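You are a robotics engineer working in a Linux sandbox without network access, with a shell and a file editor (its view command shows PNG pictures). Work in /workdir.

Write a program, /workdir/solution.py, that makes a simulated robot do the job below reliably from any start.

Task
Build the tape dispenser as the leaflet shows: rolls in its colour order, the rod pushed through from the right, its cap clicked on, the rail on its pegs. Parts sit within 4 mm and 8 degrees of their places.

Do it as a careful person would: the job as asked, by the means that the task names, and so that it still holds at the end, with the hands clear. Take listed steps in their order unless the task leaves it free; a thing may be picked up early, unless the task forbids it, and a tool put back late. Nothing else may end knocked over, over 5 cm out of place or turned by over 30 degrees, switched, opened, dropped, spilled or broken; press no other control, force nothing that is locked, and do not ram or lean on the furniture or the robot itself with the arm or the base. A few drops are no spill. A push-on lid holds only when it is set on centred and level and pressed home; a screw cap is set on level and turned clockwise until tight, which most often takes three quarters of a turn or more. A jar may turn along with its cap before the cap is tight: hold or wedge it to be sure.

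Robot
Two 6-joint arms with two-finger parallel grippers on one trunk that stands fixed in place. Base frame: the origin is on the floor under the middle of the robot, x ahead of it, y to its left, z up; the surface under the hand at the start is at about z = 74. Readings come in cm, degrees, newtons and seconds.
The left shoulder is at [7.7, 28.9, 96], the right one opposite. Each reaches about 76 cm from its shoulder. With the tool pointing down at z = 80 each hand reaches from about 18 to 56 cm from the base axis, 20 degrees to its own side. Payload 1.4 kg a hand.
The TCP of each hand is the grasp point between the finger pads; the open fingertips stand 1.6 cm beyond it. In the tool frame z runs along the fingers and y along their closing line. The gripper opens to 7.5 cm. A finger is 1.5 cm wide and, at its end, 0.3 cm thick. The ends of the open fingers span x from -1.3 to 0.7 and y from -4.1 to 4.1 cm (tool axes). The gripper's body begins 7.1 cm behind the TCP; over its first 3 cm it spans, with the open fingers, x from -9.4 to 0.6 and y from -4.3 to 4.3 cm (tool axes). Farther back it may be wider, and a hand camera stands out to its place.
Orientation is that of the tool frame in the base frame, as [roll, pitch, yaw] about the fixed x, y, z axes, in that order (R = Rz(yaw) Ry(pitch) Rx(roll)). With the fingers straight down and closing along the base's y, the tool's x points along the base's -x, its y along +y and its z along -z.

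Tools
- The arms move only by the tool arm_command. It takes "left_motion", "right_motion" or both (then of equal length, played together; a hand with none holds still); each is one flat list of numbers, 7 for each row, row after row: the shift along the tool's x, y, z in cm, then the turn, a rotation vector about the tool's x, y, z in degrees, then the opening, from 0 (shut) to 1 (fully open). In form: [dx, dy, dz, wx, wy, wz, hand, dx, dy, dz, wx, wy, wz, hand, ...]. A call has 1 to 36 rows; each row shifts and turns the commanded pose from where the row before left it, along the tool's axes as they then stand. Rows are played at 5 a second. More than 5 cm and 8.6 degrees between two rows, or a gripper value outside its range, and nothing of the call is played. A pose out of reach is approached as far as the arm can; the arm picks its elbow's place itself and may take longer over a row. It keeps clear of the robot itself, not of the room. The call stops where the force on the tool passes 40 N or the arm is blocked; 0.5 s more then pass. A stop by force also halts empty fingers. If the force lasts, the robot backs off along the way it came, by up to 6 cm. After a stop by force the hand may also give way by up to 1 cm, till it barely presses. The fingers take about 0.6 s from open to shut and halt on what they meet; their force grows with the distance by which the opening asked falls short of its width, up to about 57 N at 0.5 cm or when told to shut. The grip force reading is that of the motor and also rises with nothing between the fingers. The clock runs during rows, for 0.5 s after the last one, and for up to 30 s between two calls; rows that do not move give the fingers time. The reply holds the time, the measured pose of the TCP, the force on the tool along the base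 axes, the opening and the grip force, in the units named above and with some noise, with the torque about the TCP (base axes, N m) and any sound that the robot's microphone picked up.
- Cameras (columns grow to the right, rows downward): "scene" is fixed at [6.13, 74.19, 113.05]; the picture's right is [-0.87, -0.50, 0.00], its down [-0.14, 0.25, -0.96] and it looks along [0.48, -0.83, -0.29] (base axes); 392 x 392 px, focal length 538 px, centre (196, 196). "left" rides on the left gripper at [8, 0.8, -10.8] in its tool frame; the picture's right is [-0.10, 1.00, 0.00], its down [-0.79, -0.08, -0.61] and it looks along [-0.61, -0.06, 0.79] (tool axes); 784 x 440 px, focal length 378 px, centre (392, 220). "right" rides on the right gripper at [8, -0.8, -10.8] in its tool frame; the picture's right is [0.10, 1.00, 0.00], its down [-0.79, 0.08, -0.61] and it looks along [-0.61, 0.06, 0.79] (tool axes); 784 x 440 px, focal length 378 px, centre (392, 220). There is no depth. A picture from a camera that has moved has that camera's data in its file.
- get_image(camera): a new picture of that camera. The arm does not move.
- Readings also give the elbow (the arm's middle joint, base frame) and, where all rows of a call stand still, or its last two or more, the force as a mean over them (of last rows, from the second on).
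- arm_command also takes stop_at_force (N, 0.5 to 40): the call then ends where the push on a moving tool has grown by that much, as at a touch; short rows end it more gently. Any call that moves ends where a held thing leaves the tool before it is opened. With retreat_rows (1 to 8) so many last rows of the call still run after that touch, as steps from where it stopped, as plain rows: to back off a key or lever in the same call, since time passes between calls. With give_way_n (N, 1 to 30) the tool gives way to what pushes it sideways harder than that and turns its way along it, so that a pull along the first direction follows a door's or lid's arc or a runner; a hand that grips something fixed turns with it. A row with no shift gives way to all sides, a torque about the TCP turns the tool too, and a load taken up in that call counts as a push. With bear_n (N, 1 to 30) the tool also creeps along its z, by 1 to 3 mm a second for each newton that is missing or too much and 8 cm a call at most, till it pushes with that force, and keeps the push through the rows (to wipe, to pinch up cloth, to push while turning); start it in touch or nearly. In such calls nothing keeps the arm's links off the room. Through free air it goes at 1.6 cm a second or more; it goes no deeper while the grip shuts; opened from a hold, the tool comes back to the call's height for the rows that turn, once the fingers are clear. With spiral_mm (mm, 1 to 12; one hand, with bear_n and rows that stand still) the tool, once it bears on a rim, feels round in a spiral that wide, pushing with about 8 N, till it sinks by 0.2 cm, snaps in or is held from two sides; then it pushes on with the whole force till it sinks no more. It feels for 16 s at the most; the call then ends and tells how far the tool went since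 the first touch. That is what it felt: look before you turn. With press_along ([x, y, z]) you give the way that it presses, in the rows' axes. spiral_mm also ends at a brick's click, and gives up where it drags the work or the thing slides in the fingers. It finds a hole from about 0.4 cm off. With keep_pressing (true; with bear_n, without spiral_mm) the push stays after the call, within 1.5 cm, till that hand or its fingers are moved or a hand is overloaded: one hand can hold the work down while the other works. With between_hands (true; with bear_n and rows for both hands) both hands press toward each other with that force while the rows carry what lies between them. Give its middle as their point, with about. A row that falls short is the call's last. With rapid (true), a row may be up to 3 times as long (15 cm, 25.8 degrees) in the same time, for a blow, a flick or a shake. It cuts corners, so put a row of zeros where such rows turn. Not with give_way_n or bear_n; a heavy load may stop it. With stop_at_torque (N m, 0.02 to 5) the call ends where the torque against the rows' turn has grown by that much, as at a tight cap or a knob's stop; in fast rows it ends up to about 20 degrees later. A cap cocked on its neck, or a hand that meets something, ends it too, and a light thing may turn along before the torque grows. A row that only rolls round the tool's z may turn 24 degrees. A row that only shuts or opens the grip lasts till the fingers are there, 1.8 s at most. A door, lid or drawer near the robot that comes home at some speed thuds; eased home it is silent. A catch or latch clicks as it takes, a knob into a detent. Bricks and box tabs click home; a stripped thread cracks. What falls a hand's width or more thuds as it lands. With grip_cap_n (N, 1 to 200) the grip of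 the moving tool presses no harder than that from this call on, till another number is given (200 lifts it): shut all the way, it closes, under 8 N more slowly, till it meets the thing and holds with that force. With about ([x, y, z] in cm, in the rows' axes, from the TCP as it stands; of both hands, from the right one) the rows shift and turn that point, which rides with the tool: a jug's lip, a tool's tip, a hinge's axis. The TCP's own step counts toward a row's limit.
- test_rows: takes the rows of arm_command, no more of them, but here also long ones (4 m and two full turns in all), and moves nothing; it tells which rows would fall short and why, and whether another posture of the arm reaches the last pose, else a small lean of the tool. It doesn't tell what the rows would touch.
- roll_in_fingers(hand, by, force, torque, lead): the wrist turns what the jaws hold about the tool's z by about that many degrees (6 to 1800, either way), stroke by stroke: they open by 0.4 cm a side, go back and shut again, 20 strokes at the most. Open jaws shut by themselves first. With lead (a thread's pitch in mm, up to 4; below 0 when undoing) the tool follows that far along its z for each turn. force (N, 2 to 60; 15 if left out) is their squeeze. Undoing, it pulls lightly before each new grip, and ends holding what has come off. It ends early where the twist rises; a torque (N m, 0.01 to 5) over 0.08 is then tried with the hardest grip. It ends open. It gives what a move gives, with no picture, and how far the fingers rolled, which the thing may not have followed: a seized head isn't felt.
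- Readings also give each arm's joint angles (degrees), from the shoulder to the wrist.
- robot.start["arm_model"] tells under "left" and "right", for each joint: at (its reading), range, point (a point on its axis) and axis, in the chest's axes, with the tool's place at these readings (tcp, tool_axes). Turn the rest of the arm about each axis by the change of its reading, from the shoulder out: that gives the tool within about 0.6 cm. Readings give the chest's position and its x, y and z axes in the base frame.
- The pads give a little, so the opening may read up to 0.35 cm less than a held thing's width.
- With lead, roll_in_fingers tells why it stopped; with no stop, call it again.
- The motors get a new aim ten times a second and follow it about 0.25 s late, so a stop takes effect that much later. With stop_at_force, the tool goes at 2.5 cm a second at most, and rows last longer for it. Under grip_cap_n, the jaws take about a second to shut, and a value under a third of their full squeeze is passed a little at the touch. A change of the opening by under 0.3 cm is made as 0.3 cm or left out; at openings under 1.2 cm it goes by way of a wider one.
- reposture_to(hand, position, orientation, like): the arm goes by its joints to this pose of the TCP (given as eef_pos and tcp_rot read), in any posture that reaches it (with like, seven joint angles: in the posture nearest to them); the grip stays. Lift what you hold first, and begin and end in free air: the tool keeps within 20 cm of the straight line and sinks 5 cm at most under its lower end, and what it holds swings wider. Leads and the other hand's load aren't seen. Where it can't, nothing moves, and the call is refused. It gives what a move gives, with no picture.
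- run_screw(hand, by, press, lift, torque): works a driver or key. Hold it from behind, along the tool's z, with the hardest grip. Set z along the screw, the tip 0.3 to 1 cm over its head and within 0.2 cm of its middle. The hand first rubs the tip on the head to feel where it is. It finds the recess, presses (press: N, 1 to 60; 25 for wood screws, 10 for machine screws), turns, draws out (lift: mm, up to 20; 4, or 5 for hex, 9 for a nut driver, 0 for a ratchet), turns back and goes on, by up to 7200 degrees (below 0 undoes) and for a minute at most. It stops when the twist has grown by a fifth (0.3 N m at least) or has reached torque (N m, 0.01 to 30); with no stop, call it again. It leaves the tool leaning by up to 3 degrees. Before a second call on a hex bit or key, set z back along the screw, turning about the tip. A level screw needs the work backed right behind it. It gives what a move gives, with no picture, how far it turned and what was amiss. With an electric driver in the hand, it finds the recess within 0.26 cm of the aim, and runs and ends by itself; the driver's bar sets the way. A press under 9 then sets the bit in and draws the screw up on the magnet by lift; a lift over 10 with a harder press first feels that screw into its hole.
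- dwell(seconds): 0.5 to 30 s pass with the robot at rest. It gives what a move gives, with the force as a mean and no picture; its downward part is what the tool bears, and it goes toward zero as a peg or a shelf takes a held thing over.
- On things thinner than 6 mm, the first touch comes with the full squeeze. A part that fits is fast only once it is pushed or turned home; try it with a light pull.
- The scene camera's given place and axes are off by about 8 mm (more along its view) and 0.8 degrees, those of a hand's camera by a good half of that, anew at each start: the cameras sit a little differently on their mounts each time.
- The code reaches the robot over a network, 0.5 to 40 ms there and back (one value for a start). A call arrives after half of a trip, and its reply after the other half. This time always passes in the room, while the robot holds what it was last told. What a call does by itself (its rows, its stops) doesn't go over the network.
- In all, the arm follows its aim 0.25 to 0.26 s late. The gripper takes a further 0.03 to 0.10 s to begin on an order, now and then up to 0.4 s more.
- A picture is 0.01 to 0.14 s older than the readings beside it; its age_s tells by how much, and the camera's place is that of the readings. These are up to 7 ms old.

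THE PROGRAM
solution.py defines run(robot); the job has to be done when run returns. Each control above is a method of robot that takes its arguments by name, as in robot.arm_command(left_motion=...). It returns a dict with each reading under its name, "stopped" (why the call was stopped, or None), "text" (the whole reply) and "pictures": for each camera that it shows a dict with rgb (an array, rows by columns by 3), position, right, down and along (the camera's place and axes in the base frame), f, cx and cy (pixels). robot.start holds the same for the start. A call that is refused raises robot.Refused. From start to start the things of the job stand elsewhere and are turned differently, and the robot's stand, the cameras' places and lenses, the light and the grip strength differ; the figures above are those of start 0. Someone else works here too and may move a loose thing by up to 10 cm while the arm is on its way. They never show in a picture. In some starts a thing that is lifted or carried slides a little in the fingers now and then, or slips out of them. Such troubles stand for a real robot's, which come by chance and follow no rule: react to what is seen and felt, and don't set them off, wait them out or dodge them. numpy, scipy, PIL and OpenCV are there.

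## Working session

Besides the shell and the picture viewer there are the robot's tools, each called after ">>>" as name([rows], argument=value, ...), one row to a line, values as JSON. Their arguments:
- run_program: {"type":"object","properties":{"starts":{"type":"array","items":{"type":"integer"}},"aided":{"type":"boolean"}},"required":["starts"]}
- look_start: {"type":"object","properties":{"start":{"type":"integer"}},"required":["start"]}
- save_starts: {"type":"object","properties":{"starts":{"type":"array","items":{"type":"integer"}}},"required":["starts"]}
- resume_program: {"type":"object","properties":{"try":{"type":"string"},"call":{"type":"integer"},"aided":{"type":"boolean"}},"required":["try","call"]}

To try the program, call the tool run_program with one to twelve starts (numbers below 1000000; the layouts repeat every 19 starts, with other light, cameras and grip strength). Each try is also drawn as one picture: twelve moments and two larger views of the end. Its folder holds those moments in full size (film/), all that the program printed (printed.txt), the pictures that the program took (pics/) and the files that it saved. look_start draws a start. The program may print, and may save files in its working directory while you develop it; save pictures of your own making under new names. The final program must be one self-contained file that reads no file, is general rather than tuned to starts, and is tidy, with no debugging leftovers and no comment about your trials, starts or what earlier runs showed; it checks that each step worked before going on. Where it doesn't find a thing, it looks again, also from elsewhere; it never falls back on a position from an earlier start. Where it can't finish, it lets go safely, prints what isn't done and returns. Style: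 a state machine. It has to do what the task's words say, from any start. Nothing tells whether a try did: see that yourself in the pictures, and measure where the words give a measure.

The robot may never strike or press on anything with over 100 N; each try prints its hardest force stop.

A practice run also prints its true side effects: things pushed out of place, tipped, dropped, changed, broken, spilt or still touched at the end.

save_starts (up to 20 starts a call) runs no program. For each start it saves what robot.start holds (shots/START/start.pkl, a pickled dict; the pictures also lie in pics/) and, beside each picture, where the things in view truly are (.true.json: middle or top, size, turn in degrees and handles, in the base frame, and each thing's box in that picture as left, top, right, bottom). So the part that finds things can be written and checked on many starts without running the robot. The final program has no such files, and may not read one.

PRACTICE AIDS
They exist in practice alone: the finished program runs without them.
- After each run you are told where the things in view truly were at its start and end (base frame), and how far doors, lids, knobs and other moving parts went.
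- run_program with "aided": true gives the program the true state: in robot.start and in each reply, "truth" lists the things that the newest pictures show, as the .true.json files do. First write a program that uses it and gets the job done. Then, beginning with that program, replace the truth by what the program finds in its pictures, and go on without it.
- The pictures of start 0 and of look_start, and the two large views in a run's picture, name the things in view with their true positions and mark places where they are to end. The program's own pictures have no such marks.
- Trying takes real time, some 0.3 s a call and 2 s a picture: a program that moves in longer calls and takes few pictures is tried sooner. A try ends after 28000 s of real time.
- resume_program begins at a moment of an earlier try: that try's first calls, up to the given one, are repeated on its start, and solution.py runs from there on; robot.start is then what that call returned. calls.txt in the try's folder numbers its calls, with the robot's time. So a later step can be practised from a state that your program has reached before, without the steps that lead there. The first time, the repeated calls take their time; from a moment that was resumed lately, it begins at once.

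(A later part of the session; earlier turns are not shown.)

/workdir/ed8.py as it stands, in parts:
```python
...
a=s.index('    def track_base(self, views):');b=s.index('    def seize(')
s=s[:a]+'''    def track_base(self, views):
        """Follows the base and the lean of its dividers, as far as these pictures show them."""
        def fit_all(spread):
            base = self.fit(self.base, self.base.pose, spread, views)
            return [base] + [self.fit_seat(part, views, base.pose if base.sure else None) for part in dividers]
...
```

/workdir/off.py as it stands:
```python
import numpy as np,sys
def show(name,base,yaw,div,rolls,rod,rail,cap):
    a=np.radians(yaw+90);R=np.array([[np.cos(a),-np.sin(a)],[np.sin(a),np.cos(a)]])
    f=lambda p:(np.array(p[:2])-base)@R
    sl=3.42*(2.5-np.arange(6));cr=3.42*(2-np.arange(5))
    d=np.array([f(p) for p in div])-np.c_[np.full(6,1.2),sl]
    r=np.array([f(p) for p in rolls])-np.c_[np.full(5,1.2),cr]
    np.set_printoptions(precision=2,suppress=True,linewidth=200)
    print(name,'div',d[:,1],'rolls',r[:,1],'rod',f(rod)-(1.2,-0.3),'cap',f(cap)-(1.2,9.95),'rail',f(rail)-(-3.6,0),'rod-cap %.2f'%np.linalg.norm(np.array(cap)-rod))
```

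>>> run_program(starts=[148,149,150,151,152,153,154,155,156,157,158,159])

```text
start 148: the program ran to its end; ended at 1068 s after 602 calls; force stops 0; side effects: none; picture: runs/096_start148/film.png
truly, at the start (base frame, cm): dispenser base middle [37.6, 13.8, 76.8], turned 99.0 degrees; divider middle [40.2, 51.6, 78.5], turned -90.0 degrees; divider middle [40.2, 47.6, 78.5], turned -90.0 degrees; divider middle [40.2, 43.6, 78.5], turned -90.0 degrees; divider middle [40.2, 39.6, 78.5], turned -90.0 degrees; divider middle [40.2, 35.6, 78.5], turned -90.0 degrees; divider middle [40.2, 31.6, 78.5], turned -90.0 degrees; washi tape middle [26.8, -14.1, 77.2], turned 179.0 degrees; washi tape middle [26.8, -25.3, 77.2], turned 179.0 degrees; washi tape middle [26.8, -2.9, 77.2], turned 179.0 degrees; washi tape middle [26.8, -19.7, 77.2], turned 179.0 degrees; washi tape middle [26.8, -8.5, 77.2], turned 179.0 degrees; dispenser rod middle [44.8, -13.6, 76.2], turned -93.0 degrees; front rail middle [21.2, 14.3, 76.3], turned -63.0 degrees; end cap middle [27.2, 35.6, 76.2], turned -90.0 degrees; blue project board middle [32.2, 13.1, 75.1], turned -90.0 degrees
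truly, at the end (base frame, cm): dispenser base middle [37.4, 2.8, 76.8], turned -94.0 degrees; divider middle [39.3, 11.2, 80.0], turned 85.0 degrees; divider middle [39.1, 7.8, 80.0], turned 85.0 degrees; divider middle [38.8, 4.4, 80.0], turned 86.0 degrees; divider middle [38.5, 1.0, 80.0], turned 86.0 degrees; divider middle [38.3, -2.4, 80.0], turned 86.0 degrees; divider middle [38.0, -5.7, 80.0], turned -94.0 degrees; washi tape middle [39.2, 9.3, 79.8], turned -4.0 degrees; washi tape middle [38.9, 6.1, 79.8], turned -4.0 degrees; washi tape middle [38.6, 2.9, 79.8], turned -4.0 degrees; washi tape middle [38.4, -0.5, 79.8], turned -4.0 degrees; washi tape middle [38.1, -3.9, 79.8], turned -4.0 degrees; dispenser rod middle [38.8, 2.3, 79.8], turned -4.0 degrees; front rail middle [33.8, 3.1, 79.0], turned -95.0 degrees; end cap middle [39.6, 12.5, 79.8], turned -4.0 degrees; folded teal t-shirt middle [49.6, -48.2, 77.1], turned -89.0 degrees
The dispenser is built.

start 149: the program ran to its end; ended at 1044 s after 622 calls; force stops 0; side effects: none; picture: runs/096_start149/film.png
truly, at the start (base frame, cm): dispenser base middle [39.3, 12.4, 76.8], turned -75.0 degrees; divider middle [38.9, 48.8, 78.5], turned -89.0 degrees; divider middle [39.0, 44.8, 78.5], turned -89.0 degrees; divider middle [39.1, 40.9, 78.5], turned -89.0 degrees; divider middle [39.2, 36.9, 78.5], turned -89.0 degrees; divider middle [39.3, 32.9, 78.5], turned -89.0 degrees; divider middle [39.4, 28.9, 78.5], turned -89.0 degrees; washi tape middle [27.1, -17.2, 77.2], turned -179.0 degrees; washi tape middle [27.4, -28.4, 77.2], turned -179.0 degrees; washi tape middle [26.8, -6.0, 77.2], turned -179.0 degrees; washi tape middle [27.2, -22.8, 77.2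], turned -179.0 degrees; washi tape middle [26.9, -11.6, 77.2], turned -179.0 degrees; dispenser rod middle [45.1, -16.2, 76.2], turned -94.0 degrees; front rail middle [26.3, 6.3, 76.3], turned 97.0 degrees; end cap middle [26.3, 32.5, 76.2], turned -89.0 degrees; blue project board middle [31.9, 10.2, 75.1], turned -89.0 degrees
truly, at the end (base frame, cm): dispenser base middle [37.0, 3.5, 76.8], turned -93.0 degrees; divider middle [38.7, 11.9, 80.0], turned 87.0 degrees; divider middle [38.5, 8.4, 80.0], turned 87.0 degrees; divider middle [38.3, 5.2, 80.0], turned 87.0 degrees; divider middle [38.2, 1.7, 80.0], turned 87.0 degrees; divider middle [38.0, -1.7, 80.0], turned -93.0 degrees; divider middle [37.8, -5.1, 80.0], turned -93.0 degrees; washi tape middle [38.5, 9.9, 79.8], turned -3.0 degrees; washi tape middle [38.4, 6.8, 79.8], turned -3.0 degrees; washi tape middle [38.2, 3.6, 79.8], turned -3.0 degrees; washi tape middle [38.0, 0.2, 79.8], turned 177.0 degrees; washi tape middle [37.9, -3.2, 79.8], turned 177.0 degrees; dispenser rod middle [38.3, 3.0, 79.8], turned -3.0 degrees; front rail middle [33.4, 3.6, 79.0], turned 87.0 degrees; end cap middle [38.9, 13.2, 79.8], turned 177.0 degrees; folded teal t-shirt middle [49.6, -48.2, 77.1], turned -89.0 degrees
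The dispenser is built.

start 150: the program ran to its end; ended at 983 s after 598 calls; force stops 0; side effects: none; picture: runs/096_start150/film.png
truly, at the start (base frame, cm): dispenser base middle [43.2, -5.8, 76.8], turned 71.0 degrees; divider middle [45.6, 29.0, 78.5], turned -89.0 degrees; divider middle [45.7, 25.0, 78.5], turned -89.0 degrees; divider middle [45.7, 21.0, 78.5], turned -89.0 degrees; divider middle [45.8, 17.0, 78.5], turned -89.0 degrees; divider middle [45.8, 13.0, 78.5], turned -89.0 degrees; divider middle [45.9, 9.0, 78.5], turned -89.0 degrees; washi tape middle [32.9, -36.8, 77.2], turned -179.0 degrees; washi tape middle [33.0, -48.0, 77.2], turned -179.0 degrees; washi tape middle [32.8, -25.6, 77.2], turned -179.0 degrees; washi tape middle [33.0, -42.4, 77.2], turned -179.0 degrees; washi tape middle [32.8, -31.2, 77.2], turned -179.0 degrees; dispenser rod middle [50.9, -36.1, 76.2], turned -93.0 degrees; front rail middle [31.7, -11.7, 76.3], turned -93.0 degrees; end cap middle [32.8, 12.9, 76.2], turned -89.0 degrees; blue project board middle [38.1, -9.6, 75.1], turned -89.0 degrees
truly, at the end (base frame, cm): dispenser base middle [32.1, 0.3, 76.8], turned -93.0 degrees; divider middle [33.8, 8.7, 80.0], turned -93.0 degrees; divider middle [33.6, 5.3, 80.0], turned -93.0 degrees; divider middle [33.5, 1.9, 80.0], turned -93.0 degrees; divider middle [33.3, -1.4, 80.0], turned -93.0 degrees; divider middle [33.1, -4.8, 80.0], turned -93.0 degrees; divider middle [32.9, -8.3, 80.0], turned -93.0 degrees; washi tape middle [33.7, 7.2, 79.8], turned -3.0 degrees; washi tape middle [33.5, 3.8, 79.8], turned -3.0 degrees; washi tape middle [33.3, 0.4, 79.8], turned -3.0 degrees; washi tape middle [33.1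, -3.0, 79.8], turned -3.0 degrees; washi tape middle [32.9, -6.3, 79.8], turned -3.0 degrees; dispenser rod middle [33.4, -0.1, 79.8], turned 177.0 degrees; front rail middle [28.5, 0.5, 79.0], turned -94.0 degrees; end cap middle [33.9, 10.1, 79.8], turned 177.0 degrees; blue project board middle [38.1, -9.4, 75.1], turned -89.0 degrees
The dispenser is built.

start 151: the program ran to its end; ended at 943 s after 569 calls; force stops 0; side effects: none; picture: runs/096_start151/film.png
truly, at the start (base frame, cm): dispenser base middle [43.8, -12.8, 76.8], turned -91.0 degrees; divider middle [41.0, 29.1, 78.5], turned -91.0 degrees; divider middle [41.0, 25.1, 78.5], turned -91.0 degrees; divider middle [41.0, 21.1, 78.5], turned -91.0 degrees; divider middle [40.9, 17.1, 78.5], turned -91.0 degrees; divider middle [40.9, 13.1, 78.5], turned -91.0 degrees; divider middle [40.8, 9.1, 78.5], turned -91.0 degrees; washi tape middle [26.9, -36.5, 77.2], turned 175.0 degrees; washi tape middle [26.8, -47.7, 77.2], turned 175.0 degrees; washi tape middle [27.0, -25.3, 77.2], turned 175.0 degrees; washi tape middle [26.9, -42.1, 77.2], turned 175.0 degrees; washi tape middle [27.0, -30.9, 77.2], turned 175.0 degrees; dispenser rod middle [44.9, -36.2, 76.2], turned -98.0 degrees; front rail middle [21.9, -6.3, 76.3], turned 102.0 degrees; end cap middle [27.9, 13.2, 76.2], turned -91.0 degrees; blue project board middle [32.7, -9.3, 75.1], turned -91.0 degrees
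truly, at the end (base frame, cm): dispenser base middle [29.5, -0.4, 76.8], turned -95.0 degrees; divider middle [31.5, 7.9, 80.0], turned -95.0 degrees; divider middle [31.2, 4.6, 80.0], turned -95.0 degrees; divider middle [30.9, 1.2, 80.0], turned -95.0 degrees; divider middle [30.6, -2.2, 80.0], turned -95.0 degrees; divider middle [30.3, -5.6, 80.0], turned -95.0 degrees; divider middle [29.9, -9.0, 80.0], turned -95.0 degrees; washi tape middle [31.3, 6.3, 79.8], turned -5.0 degrees; washi tape middle [31.0, 3.0, 79.8], turned 175.0 degrees; washi tape middle [30.7, -0.3, 79.8], turned -5.0 degrees; washi tape middle [30.4, -3.7, 79.8], turned 175.0 degrees; washi tape middle [30.1, -7.1, 79.8], turned 175.0 degrees; dispenser rod middle [30.8, -1.0, 79.8], turned -5.0 degrees; front rail middle [25.9, -0.1, 79.0], turned 85.0 degrees; end cap middle [31.7, 9.2, 79.8], turned -5.0 degrees; blue project board middle [32.7, -9.2, 75.1], turned -91.0 degrees
The dispenser is built.

start 152: the program ran to its end; ended at 964 s after 579 calls; force stops 0; side effects: none; picture: runs/096_start152/film.png
truly, at the start (base frame, cm): dispenser base middle [50.5, 1.6, 76.8], turned -95.0 degrees; divider middle [48.8, 33.8, 78.5], turned -89.0 degrees; divider middle [48.9, 29.8, 78.5], turned -89.0 degrees; divider middle [48.9, 25.8, 78.5], turned -89.0 degrees; divider middle [48.9, 21.8, 78.5], turned -89.0 degrees; divider middle [49.0, 17.8, 78.5], turned -89.0 degrees; divider middle [49.0, 13.8, 78.5], turned -89.0 degrees; washi tape middle [36.0, -32.0, 77.2], turned -176.0 degrees; washi tape middle [36.1, -43.2, 77.2], turned -176.0 degrees; washi tape middle [35.9, -20.8, 77.2], turned -176.0 degrees; washi tape middle [36.1, -37.6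, 77.2], turned -176.0 degrees; washi tape middle [35.9, -26.4, 77.2], turned -176.0 degrees; dispenser rod middle [54.0, -31.4, 76.2], turned -96.0 degrees; front rail middle [37.8, 2.1, 76.3], turned 106.0 degrees; end cap middle [36.0, 17.6, 76.2], turned -89.0 degrees; blue project board middle [41.2, -4.8, 75.1], turned -89.0 degrees
truly, at the end (base frame, cm): dispenser base middle [32.2, 2.2, 76.8], turned -93.0 degrees; divider middle [33.9, 10.6, 80.0], turned -93.0 degrees; divider middle [33.7, 7.2, 80.0], turned -93.0 degrees; divider middle [33.5, 3.8, 80.0], turned -93.0 degrees; divider middle [33.3, 0.4, 80.0], turned -93.0 degrees; divider middle [33.1, -3.0, 80.0], turned -93.0 degrees; divider middle [32.9, -6.4, 80.0], turned -93.0 degrees; washi tape middle [33.8, 8.8, 79.8], turned 177.0 degrees; washi tape middle [33.6, 5.6, 79.8], turned 177.0 degrees; washi tape middle [33.4, 2.3, 79.8], turned -3.0 degrees; washi tape middle [33.1, -1.1, 79.8], turned -3.0 degrees; washi tape middle [32.9, -4.5, 79.8], turned -3.0 degrees; dispenser rod middle [33.5, 1.7, 79.8], turned -3.0 degrees; front rail middle [28.6, 2.4, 79.0], turned -93.0 degrees; end cap middle [34.1, 12.0, 79.8], turned -3.0 degrees; blue project board middle [41.2, -4.7, 75.1], turned -89.0 degrees
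The dispenser is built.

start 153: the program ran to its end; ended at 984 s after 583 calls; force stops 0; side effects: none; picture: runs/096_start153/film.png
truly, at the start (base frame, cm): dispenser base middle [38.3, -3.0, 76.8], turned 150.0 degrees; divider middle [40.3, 35.0, 78.5], turned -91.0 degrees; divider middle [40.3, 31.0, 78.5], turned -91.0 degrees; divider middle [40.2, 27.0, 78.5], turned -91.0 degrees; divider middle [40.2, 23.0, 78.5], turned -91.0 degrees; divider middle [40.1, 19.0, 78.5], turned -91.0 degrees; divider middle [40.1, 15.0, 78.5], turned -91.0 degrees; washi tape middle [25.9, -30.5, 77.2], turned 178.0 degrees; washi tape middle [25.8, -41.7, 77.2], turned 178.0 degrees; washi tape middle [26.1, -19.3, 77.2], turned 178.0 degrees; washi tape middle [25.9, -36.1, 77.2], turned 178.0 degrees; washi tape middle [26.0, -24.9, 77.2], turned 178.0 degrees; dispenser rod middle [43.9, -30.3, 76.2], turned -95.0 degrees; front rail middle [23.3, -1.8, 76.3], turned -91.0 degrees; end cap middle [27.1, 19.2, 76.2], turned -91.0 degrees; blue project board middle [31.8, -3.4, 75.1], turned -91.0 degrees
truly, at the end (base frame, cm): dispenser base middle [33.4, 2.3, 76.8], turned -95.0 degrees; divider middle [35.4, 10.6, 80.0], turned 85.0 degrees; divider middle [35.1, 7.2, 80.0], turned -95.0 degrees; divider middle [34.8, 3.9, 80.0], turned -95.0 degrees; divider middle [34.5, 0.5, 80.0], turned -95.0 degrees; divider middle [34.2, -2.9, 80.0], turned -95.0 degrees; divider middle [33.8, -6.3, 80.0], turned -95.0 degrees; washi tape middle [35.2, 8.7, 79.8], turned -5.0 degrees; washi tape middle [34.9, 5.6, 79.8], turned -5.0 degrees; washi tape middle [34.6, 2.3, 79.8], turned -5.0 degrees; washi tape middle [34.3, -1.1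, 79.8], turned -5.0 degrees; washi tape middle [33.9, -4.5, 79.8], turned -5.0 degrees; dispenser rod middle [34.7, 1.7, 79.8], turned -5.0 degrees; front rail middle [29.8, 2.5, 79.0], turned -96.0 degrees; end cap middle [35.7, 11.9, 79.8], turned -5.0 degrees; blue project board middle [31.8, -3.3, 75.1], turned -91.0 degrees
The dispenser is built.

start 154: the program ran to its end; ended at 1128 s after 651 calls; force stops 0; side effects: none; picture: runs/096_start154/film.png
truly, at the start (base frame, cm): dispenser base middle [42.4, 16.4, 76.8], turned -110.0 degrees; divider middle [40.0, 52.1, 78.5], turned -90.0 degrees; divider middle [40.0, 48.1, 78.5], turned -90.0 degrees; divider middle [40.0, 44.1, 78.5], turned -90.0 degrees; divider middle [40.0, 40.1, 78.5], turned -90.0 degrees; divider middle [40.0, 36.1, 78.5], turned -90.0 degrees; divider middle [40.0, 32.1, 78.5], turned -90.0 degrees; washi tape middle [26.4, -13.6, 77.2], turned -180.0 degrees; washi tape middle [26.4, -24.8, 77.2], turned -180.0 degrees; washi tape middle [26.4, -2.4, 77.2], turned -180.0 degrees; washi tape middle [26.4, -19.2, 77.2], turned -180.0 degrees; washi tape middle [26.4, -8.0, 77.2], turned -180.0 degrees; dispenser rod middle [44.4, -13.1, 76.2], turned -98.0 degrees; front rail middle [26.1, 11.8, 76.3], turned 60.0 degrees; end cap middle [27.0, 36.1, 76.2], turned -90.0 degrees; blue project board middle [32.0, 13.6, 75.1], turned -90.0 degrees
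truly, at the end (base frame, cm): dispenser base middle [37.0, 2.4, 76.8], turned -95.0 degrees; divider middle [39.0, 10.8, 80.0], turned 85.0 degrees; divider middle [38.7, 7.4, 80.0], turned 85.0 degrees; divider middle [38.4, 4.1, 80.0], turned 85.0 degrees; divider middle [38.1, 0.7, 80.0], turned 85.0 degrees; divider middle [37.8, -2.7, 80.0], turned 85.0 degrees; divider middle [37.4, -6.1, 80.0], turned 85.0 degrees; washi tape middle [38.8, 8.9, 79.8], turned -5.0 degrees; washi tape middle [38.5, 5.8, 79.8], turned -5.0 degrees; washi tape middle [38.2, 2.6, 79.8], turned -5.0 degrees; washi tape middle [38.0, -0.9, 79.8], turned 175.0 degrees; washi tape middle [37.6, -4.2, 79.8], turned -5.0 degrees; dispenser rod middle [38.3, 1.9, 79.8], turned -5.0 degrees; front rail middle [33.4, 2.7, 79.0], turned -95.0 degrees; end cap middle [39.3, 12.1, 79.8], turned -5.0 degrees; folded teal t-shirt middle [49.6, -48.2, 77.1], turned -89.0 degrees
The dispenser is built.

start 155: the program ran to its end; ended at 1047 s after 618 calls; force stops 0; side effects: none; picture: runs/096_start155/film.png
truly, at the start (base frame, cm): dispenser base middle [36.9, -11.3, 76.8], turned -90.0 degrees; divider middle [41.7, 36.0, 78.5], turned -90.0 degrees; divider middle [41.6, 32.0, 78.5], turned -90.0 degrees; divider middle [41.6, 28.0, 78.5], turned -90.0 degrees; divider middle [41.6, 24.0, 78.5], turned -90.0 degrees; divider middle [41.6, 20.0, 78.5], turned -90.0 degrees; divider middle [41.5, 16.0, 78.5], turned -90.0 degrees; washi tape middle [27.7, -29.6, 77.2], turned 175.0 degrees; washi tape middle [27.6, -40.8, 77.2], turned 175.0 degrees; washi tape middle [27.8, -18.4, 77.2], turned 175.0 degrees; washi tape middle [27.7, -35.2, 77.2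], turned 175.0 degrees; washi tape middle [27.7, -24.0, 77.2], turned 175.0 degrees; dispenser rod middle [45.7, -29.3, 76.2], turned -92.0 degrees; front rail middle [24.0, 4.9, 76.3], turned -59.0 degrees; end cap middle [28.6, 20.0, 76.2], turned -90.0 degrees; blue project board middle [33.4, -2.5, 75.1], turned -90.0 degrees
truly, at the end (base frame, cm): dispenser base middle [37.7, 2.8, 76.8], turned -95.0 degrees; divider middle [39.6, 11.1, 80.0], turned 85.0 degrees; divider middle [39.3, 7.8, 80.0], turned 85.0 degrees; divider middle [39.1, 4.4, 80.0], turned -95.0 degrees; divider middle [38.8, 1.1, 80.0], turned -95.0 degrees; divider middle [38.4, -2.3, 80.0], turned -95.0 degrees; divider middle [38.2, -5.7, 80.0], turned -95.0 degrees; washi tape middle [39.5, 9.6, 79.8], turned -5.0 degrees; washi tape middle [39.2, 6.3, 79.8], turned -5.0 degrees; washi tape middle [38.9, 2.9, 79.8], turned -5.0 degrees; washi tape middle [38.7, -0.5, 79.8], turned 175.0 degrees; washi tape middle [38.3, -3.9, 79.8], turned 175.0 degrees; dispenser rod middle [38.8, 2.3, 79.8], turned -5.0 degrees; front rail middle [34.1, 3.1, 79.0], turned -95.0 degrees; end cap middle [39.7, 12.5, 79.8], turned -5.0 degrees; folded teal t-shirt middle [49.5, -63.2, 77.1], turned -89.0 degrees
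The dispenser is built.

start 156: the program ran to its end; ended at 1057 s after 599 calls; force stops 0; side effects: none; picture: runs/096_start156/film.png
truly, at the start (base frame, cm): dispenser base middle [53.1, 7.2, 76.8], turned 103.0 degrees; divider middle [49.4, 46.9, 78.5], turned -90.0 degrees; divider middle [49.4, 42.9, 78.5], turned -90.0 degrees; divider middle [49.5, 38.9, 78.5], turned -90.0 degrees; divider middle [49.5, 34.9, 78.5], turned -90.0 degrees; divider middle [49.5, 30.9, 78.5], turned -90.0 degrees; divider middle [49.6, 26.9, 78.5], turned -90.0 degrees; washi tape middle [36.4, -18.9, 77.2], turned 178.0 degrees; washi tape middle [36.5, -30.1, 77.2], turned 178.0 degrees; washi tape middle [36.4, -7.7, 77.2], turned 178.0 degrees; washi tape middle [36.5, -24.5, 77.2], turned 178.0 degrees; washi tape middle [36.4, -13.3, 77.2], turned 178.0 degrees; dispenser rod middle [54.4, -18.2, 76.2], turned -98.0 degrees; front rail middle [35.0, 18.8, 76.3], turned -69.0 degrees; end cap middle [36.5, 30.8, 76.2], turned -90.0 degrees; blue project board middle [41.7, 8.4, 75.1], turned -90.0 degrees
truly, at the end (base frame, cm): dispenser base middle [27.7, 3.8, 76.8], turned -94.0 degrees; divider middle [29.5, 12.1, 80.0], turned 86.0 degrees; divider middle [29.3, 8.8, 80.0], turned 86.0 degrees; divider middle [29.0, 5.4, 80.0], turned 86.0 degrees; divider middle [28.8, 2.0, 80.0], turned 86.0 degrees; divider middle [28.6, -1.4, 80.0], turned -94.0 degrees; divider middle [28.4, -4.8, 80.0], turned -94.0 degrees; washi tape middle [29.3, 10.3, 79.8], turned 176.0 degrees; washi tape middle [29.1, 7.2, 79.8], turned -4.0 degrees; washi tape middle [28.9, 3.9, 79.8], turned 176.0 degrees; washi tape middle [28.7, 0.5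, 79.8], turned 176.0 degrees; washi tape middle [28.4, -2.9, 79.8], turned 176.0 degrees; dispenser rod middle [29.0, 3.3, 79.8], turned -4.0 degrees; front rail middle [24.1, 4.0, 79.0], turned -94.0 degrees; end cap middle [29.7, 13.5, 79.8], turned -4.0 degrees; blue project board middle [41.8, 8.5, 75.1], turned -90.0 degrees
The dispenser is built.

start 157: the program ran to its end; ended at 1072 s after 598 calls; force stops 0; side effects: none; picture: runs/096_start157/film.png
truly, at the start (base frame, cm): dispenser base middle [49.4, 2.8, 76.8], turned -178.0 degrees; divider middle [49.0, 33.1, 78.5], turned -89.0 degrees; divider middle [49.1, 29.1, 78.5], turned -89.0 degrees; divider middle [49.2, 25.1, 78.5], turned -89.0 degrees; divider middle [49.2, 21.1, 78.5], turned -89.0 degrees; divider middle [49.3, 17.1, 78.5], turned -89.0 degrees; divider middle [49.4, 13.1, 78.5], turned -89.0 degrees; washi tape middle [36.8, -32.9, 77.2], turned -175.0 degrees; washi tape middle [37.0, -44.0, 77.2], turned -175.0 degrees; washi tape middle [36.6, -21.7, 77.2], turned -175.0 degrees; washi tape middle [36.9, -38.4, 77.2], turned -175.0 degrees; washi tape middle [36.7, -27.3, 77.2], turned -175.0 degrees; dispenser rod middle [54.8, -32.0, 76.2], turned -94.0 degrees; front rail middle [32.9, -9.7, 76.3], turned -89.0 degrees; end cap middle [36.3, 16.8, 76.2], turned -89.0 degrees; blue project board middle [41.7, -5.5, 75.1], turned -89.0 degrees
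truly, at the end (base frame, cm): dispenser base middle [30.8, 3.3, 76.8], turned -92.0 degrees; divider middle [32.4, 11.8, 80.0], turned 88.0 degrees; divider middle [32.3, 8.4, 80.0], turned -92.0 degrees; divider middle [32.1, 5.0, 80.0], turned -92.0 degrees; divider middle [32.0, 1.6, 80.0], turned -92.0 degrees; divider middle [31.9, -1.8, 80.0], turned -92.0 degrees; divider middle [31.7, -5.2, 80.0], turned -92.0 degrees; washi tape middle [32.3, 10.1, 79.8], turned 178.0 degrees; washi tape middle [32.1, 6.8, 79.8], turned -2.0 degrees; washi tape middle [32.1, 3.5, 79.8], turned -2.0 degrees; washi tape middle [31.9, 0.1, 79.8], turned -2.0 degrees; washi tape middle [31.8, -3.3, 79.8], turned -2.0 degrees; dispenser rod middle [32.0, 2.9, 79.8], turned 177.0 degrees; front rail middle [27.2, 3.5, 79.0], turned -92.0 degrees; end cap middle [32.5, 13.1, 79.8], turned 177.0 degrees; blue project board middle [41.8, -5.5, 75.1], turned -89.0 degrees
set_rail: the left arm was stopped on its way: fell short
Not done: the purple roll is not seen to sit in its place.

start 158: the program ran to its end; ended at 1001 s after 580 calls; force stops 0; side effects: none; picture: runs/096_start158/film.png
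truly, at the start (base frame, cm): dispenser base middle [37.6, 14.1, 76.8], turned -144.0 degrees; divider middle [41.4, 46.6, 78.5], turned -90.0 degrees; divider middle [41.3, 42.6, 78.5], turned -90.0 degrees; divider middle [41.3, 38.6, 78.5], turned -90.0 degrees; divider middle [41.3, 34.6, 78.5], turned -90.0 degrees; divider middle [41.2, 30.6, 78.5], turned -90.0 degrees; divider middle [41.2, 26.6, 78.5], turned -90.0 degrees; washi tape middle [27.3, -19.0, 77.2], turned -178.0 degrees; washi tape middle [27.2, -30.2, 77.2], turned -178.0 degrees; washi tape middle [27.4, -7.8, 77.2], turned -178.0 degrees; washi tape middle [27.3, -24.6, 77.2], turned -178.0 degrees; washi tape middle [27.4, -13.4, 77.2], turned -178.0 degrees; dispenser rod middle [45.3, -18.6, 76.2], turned -93.0 degrees; front rail middle [22.9, 21.2, 76.3], turned -99.0 degrees; end cap middle [28.2, 30.7, 76.2], turned -90.0 degrees; blue project board middle [33.0, 8.2, 75.1], turned -90.0 degrees
truly, at the end (base frame, cm): dispenser base middle [38.1, 1.8, 76.8], turned -95.0 degrees; divider middle [40.1, 10.2, 80.0], turned 85.0 degrees; divider middle [39.8, 6.7, 80.0], turned 85.0 degrees; divider middle [39.5, 3.4, 80.0], turned 85.0 degrees; divider middle [39.2, 0.0, 80.0], turned 85.0 degrees; divider middle [38.9, -3.4, 80.0], turned -95.0 degrees; divider middle [38.6, -6.8, 80.0], turned -95.0 degrees; washi tape middle [39.9, 8.2, 79.8], turned -5.0 degrees; washi tape middle [39.6, 5.2, 79.8], turned 175.0 degrees; washi tape middle [39.3, 1.9, 79.8], turned 175.0 degrees; washi tape middle [39.0, -1.5, 79.8], turned -5.0 degrees; washi tape middle [38.7, -4.9, 79.8], turned 175.0 degrees; dispenser rod middle [39.4, 1.3, 79.8], turned -6.0 degrees; front rail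 middle [34.5, 2.1, 79.0], turned -96.0 degrees; end cap middle [40.4, 11.5, 79.8], turned -6.0 degrees; folded teal t-shirt middle [49.5, -53.2, 77.1], turned -89.0 degrees
The dispenser is built.

start 159: the program ran to its end; ended at 990 s after 595 calls; force stops 0; side effects: none; picture: runs/096_start159/film.png
truly, at the start (base frame, cm): dispenser base middle [38.0, -2.9, 76.8], turned -90.0 degrees; divider middle [40.5, 34.1, 78.5], turned -90.0 degrees; divider middle [40.5, 30.1, 78.5], turned -90.0 degrees; divider middle [40.5, 26.1, 78.5], turned -90.0 degrees; divider middle [40.6, 22.1, 78.5], turned -90.0 degrees; divider middle [40.6, 18.1, 78.5], turned -90.0 degrees; divider middle [40.6, 14.1, 78.5], turned -90.0 degrees; washi tape middle [27.4, -31.7, 77.2], turned -180.0 degrees; washi tape middle [27.4, -42.9, 77.2], turned -180.0 degrees; washi tape middle [27.3, -20.5, 77.2], turned -180.0 degrees; washi tape middle [27.4, -37.3, 77.2], turned -180.0 degrees; washi tape middle [27.3, -26.1, 77.2], turned -180.0 degrees; dispenser rod middle [45.4, -31.1, 76.2], turned -91.0 degrees; front rail middle [29.2, -2.7, 76.3], turned 92.0 degrees; end cap middle [27.6, 18.0, 76.2], turned -90.0 degrees; blue project board middle [32.7, -4.5, 75.1], turned -90.0 degrees
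truly, at the end (base frame, cm): dispenser base middle [30.5, 1.9, 76.8], turned -95.0 degrees; divider middle [32.4, 10.3, 80.0], turned 85.0 degrees; divider middle [32.1, 6.9, 80.0], turned -95.0 degrees; divider middle [31.9, 3.5, 80.0], turned -95.0 degrees; divider middle [31.6, 0.1, 80.0], turned -95.0 degrees; divider middle [31.3, -3.2, 80.0], turned -95.0 degrees; divider middle [31.0, -6.7, 80.0], turned -95.0 degrees; washi tape middle [32.3, 8.8, 79.8], turned -5.0 degrees; washi tape middle [32.0, 5.4, 79.8], turned -5.0 degrees; washi tape middle [31.7, 2.0, 79.8], turned -5.0 degrees; washi tape middle [31.4, -1.4, 79.8], turned -5.0 degrees; washi tape middle [31.1, -4.8, 79.8], turned -5.0 degrees; dispenser rod middle [31.8, 1.6, 79.8], turned -5.0 degrees; front rail middle [26.9, 2.2, 79.0], turned 85.0 degrees; end cap middle [32.7, 11.8, 79.8], turned -5.0 degrees; blue project board middle [32.7, -4.4, 75.1], turned -90.0 degrees
The dispenser is built.
```

```bash
cd /workdir; cat > o96.py <<'E'
from off import show
show(148,(37.4,2.8),-94,[(39.3,11.2),(39.1,7.8),(38.8,4.4),(38.5,1),(38.3,-2.4),(38,-5.7)],[(39.2,9.3),(38.9,6.1),(38.6,2.9),(38.4,-.5),(38.1,-3.9)],(38.8,2.3),(33.8,3.1),(39.6,12.5))
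show(149,(37,3.5),-93,[(38.7,11.9),(38.5,8.4),(38.3,5.2),(38.2,1.7),(38,-1.7),(37.8,-5.1)],[(38.5,9.9),(38.4,6.8),(38.2,3.6),(38,.2),(37.9,-3.2)],(38.3,3),(33.4,3.6),(38.9,13.2))
show(150,(32.1,.3),-93,[(33.8,8.7),(33.6,5.3),(33.5,1.9),(33.3,-1.4),(33.1,-4.8),(32.9,-8.3)],[(33.7,7.2),(33.5,3.8),(33.3,.4),(33.1,-3),(32.9,-6.3)],(33.4,-.1),(28.5,.5),(33.9,10.1))
show(151,(29.5,-.4),-95,[(31.5,7.9),(31.2,4.6),(30.9,1.2),(30.6,-2.2),(30.3,-5.6),(29.9,-9)],[(31.3,6.3),(31,3),(30.7,-.3),(30.4,-3.7),(30.1,-7.1)],(30.8,-1),(25.9,-.1),(31.7,9.2))
show(152,(32.2,2.2),-93,[(33.9,10.6),(33.7,7.2),(33.5,3.8),(33.3,.4),(33.1,-3),(32.9,-6.4)],[(33.8,8.8),(33.6,5.6),(33.4,2.3),(33.1,-1.1),(32.9,-4.5)],(33.5,1.7),(28.6,2.4),(34.1,12))
show(153,(33.4,2.3),-95,[(35.4,10.6),(35.1,7.2),(34.8,3.9),(34.5,.5),(34.2,-2.9),(33.8,-6.3)],[(35.2,8.7),(34.9,5.6),(34.6,2.3),(34.3,-1.1),(33.9,-4.5)],(34.7,1.7),(29.8,2.5),(35.7,11.9))
show(154,(37,2.4),-95,[(39,10.8),(38.7,7.4),(38.4,4.1),(38.1,.7),(37.8,-2.7),(37.4,-6.1)],[(38.8,8.9),(38.5,5.8),(38.2,2.6),(38,-.9),(37.6,-4.2)],(38.3,1.9),(33.4,2.7),(39.3,12.1))
show(155,(37.7,2.8),-95,[(39.6,11.1),(39.3,7.8),(39.1,4.4),(38.8,1.1),(38.4,-2.3),(38.2,-5.7)],[(39.5,9.6),(39.2,6.3),(38.9,2.9),(38.7,-.5),(38.3,-3.9)],(38.8,2.3),(34.1,3.1),(39.7,12.5))
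show(156,(27.7,3.8),-94,[(29.5,12.1),(29.3,8.8),(29,5.4),(28.8,2),(28.6,-1.4),(28.4,-4.8)],[(29.3,10.3),(29.1,7.2),(28.9,3.9),(28.7,.5),(28.4,-2.9)],(29,3.3),(24.1,4),(29.7,13.5))
show(157,(30.8,3.3),-92,[(32.4,11.8),(32.3,8.4),(32.1,5),(32,1.6),(31.9,-1.8),(31.7,-5.2)],[(32.3,10.1),(32.1,6.8),(32.1,3.5),(31.9,.1),(31.8,-3.3)],(32,2.9),(27.2,3.5),(32.5,13.1))
show(158,(38.1,1.8),-95,[(40.1,10.2),(39.8,6.7),(39.5,3.4),(39.2,0),(38.9,-3.4),(38.6,-6.8)],[(39.9,8.2),(39.6,5.2),(39.3,1.9),(39,-1.5),(38.7,-4.9)],(39.4,1.3),(34.5,2.1),(40.4,11.5))
show(159,(30.5,1.9),-95,[(32.4,10.3),(32.1,6.9),(31.9,3.5),(31.6,.1),(31.3,-3.2),(31,-6.7)],[(32.3,8.8),(32,5.4),(31.7,2),(31.4,-1.4),(31.1,-4.8)],(31.8,1.6),(26.9,2.2),(32.7,11.8))
E
python3 o96.py; python3 - <<'E'
import cv2,numpy as np,glob
ims=[]
for d in sorted(glob.glob('runs/096_*')):
    f=sorted(glob.glob(d+'/pics/*_left.png'))[-1]
    i=cv2.imread(f)[:230,190:600].copy();cv2.putText(i,d[-3:],(4,222),0,.7,(0,0,255),2);ims.append(i)
cv2.imwrite('v/a.png',np.vstack([np.hstack(ims[k:k+3]) for k in range(0,12,3)]))
E
ls runs/096_start157/pics | grep png | tail -32 | tr '\n' ' '
```

```text
148 div [-0.04 -0.02 -0.02 -0.01  0.01  0.11] rolls [-0.23 -0.02  0.18  0.2   0.21] rod [ 0.23 -0.1 ] cap [ 0.32 -0.12] rail [-0.01  0.05] rod-cap 10.23
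149 div [-0.07 -0.16  0.06 -0.02 -0.01  0.  ] rolls [-0.37 -0.05  0.16  0.18  0.2 ] rod [ 0.12 -0.13] cap [ 0.19 -0.16] rail [-0.   -0.09] rod-cap 10.22
150 div [-0.07 -0.06 -0.04  0.08  0.09  0.  ] rolls [0.13 0.15 0.16 0.18 0.29] rod [ 0.12 -0.03] cap [ 0.08 -0.07] rail [-0.01  0.01] rod-cap 10.21
151 div [-0.11 -0.    0.01  0.01  0.02  0.02] rolls [-0.01  0.1   0.2   0.21  0.22] rod [ 0.15 -0.18] cap [ 0.15 -0.19] rail [-0.01 -0.01] rod-cap 10.24
152 div [-0.07 -0.06 -0.04 -0.03 -0.02 -0.  ] rolls [-0.17  0.05  0.16  0.17  0.19] rod [ 0.12 -0.13] cap [ 0.18 -0.06] rail [-0.01  0.01] rod-cap 10.32
153 div [-0.11 -0.1   0.01  0.01  0.02  0.02] rolls [-0.31 -0.    0.1   0.11  0.11] rod [ 0.15 -0.18] cap [ 0.25 -0.19] rail [-0.   -0.11] rod-cap 10.25
154 div [-0.01 -0.    0.11  0.11  0.12  0.12] rolls [-0.21  0.1   0.3   0.22  0.32] rod [ 0.14 -0.08] cap [ 0.25 -0.09] rail [-0.01 -0.01] rod-cap 10.25
155 div [-0.12 -0.01  0.01  0.11  0.11  0.13] rolls [0.09 0.2  0.2  0.22 0.22] rod [-0.06 -0.1 ] cap [-0.05 -0.11] rail [-0.01 -0.01] rod-cap 10.24
156 div [-0.14 -0.03 -0.02 -0.01  0.01  0.02] rolls [-0.24  0.07  0.18  0.2   0.21] rod [ 0.13 -0.11] cap [ 0.12 -0.13] rail [-0.01 -0.05] rod-cap 10.22
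157 div [0.   0.02 0.03 0.05 0.07 0.09] rolls [0.01 0.12 0.25 0.26 0.28] rod [ 0.01 -0.06] cap [ 0.16 -0.1 ] rail [-0.    0.07] rod-cap 10.21
158 div [-0.01 -0.1   0.01  0.01  0.02  0.03] rolls [-0.31  0.1   0.2   0.21  0.22] rod [ 0.14 -0.08] cap [ 0.25 -0.09] rail [-0.01 -0.01] rod-cap 10.25
159 div [-0.02 -0.01  0.01  0.01  0.12  0.03] rolls [0.19 0.2  0.2  0.21 0.22] rod [0.12 0.11] cap [0.13 0.1 ] rail [-0.01 -0.01] rod-cap 10.24
511_left.png 517_left.png 522_left.png 538_left.png 539_right.png 558_left.png 559_right.png 569_left.png 572_right.png 575_right.png 587_left.png 589_left.png 591_left.png 593_left.png 595_left.png 598_right.png 600_right.png 603_right.png 605_right.png 607_right.png 611_right.png 612_left.png 618_right.png 619_left.png 622_right.png 623_left.png 626_right.png 627_left.png 639_right.png 640_left.png 643_left.png 646_right.png 
```

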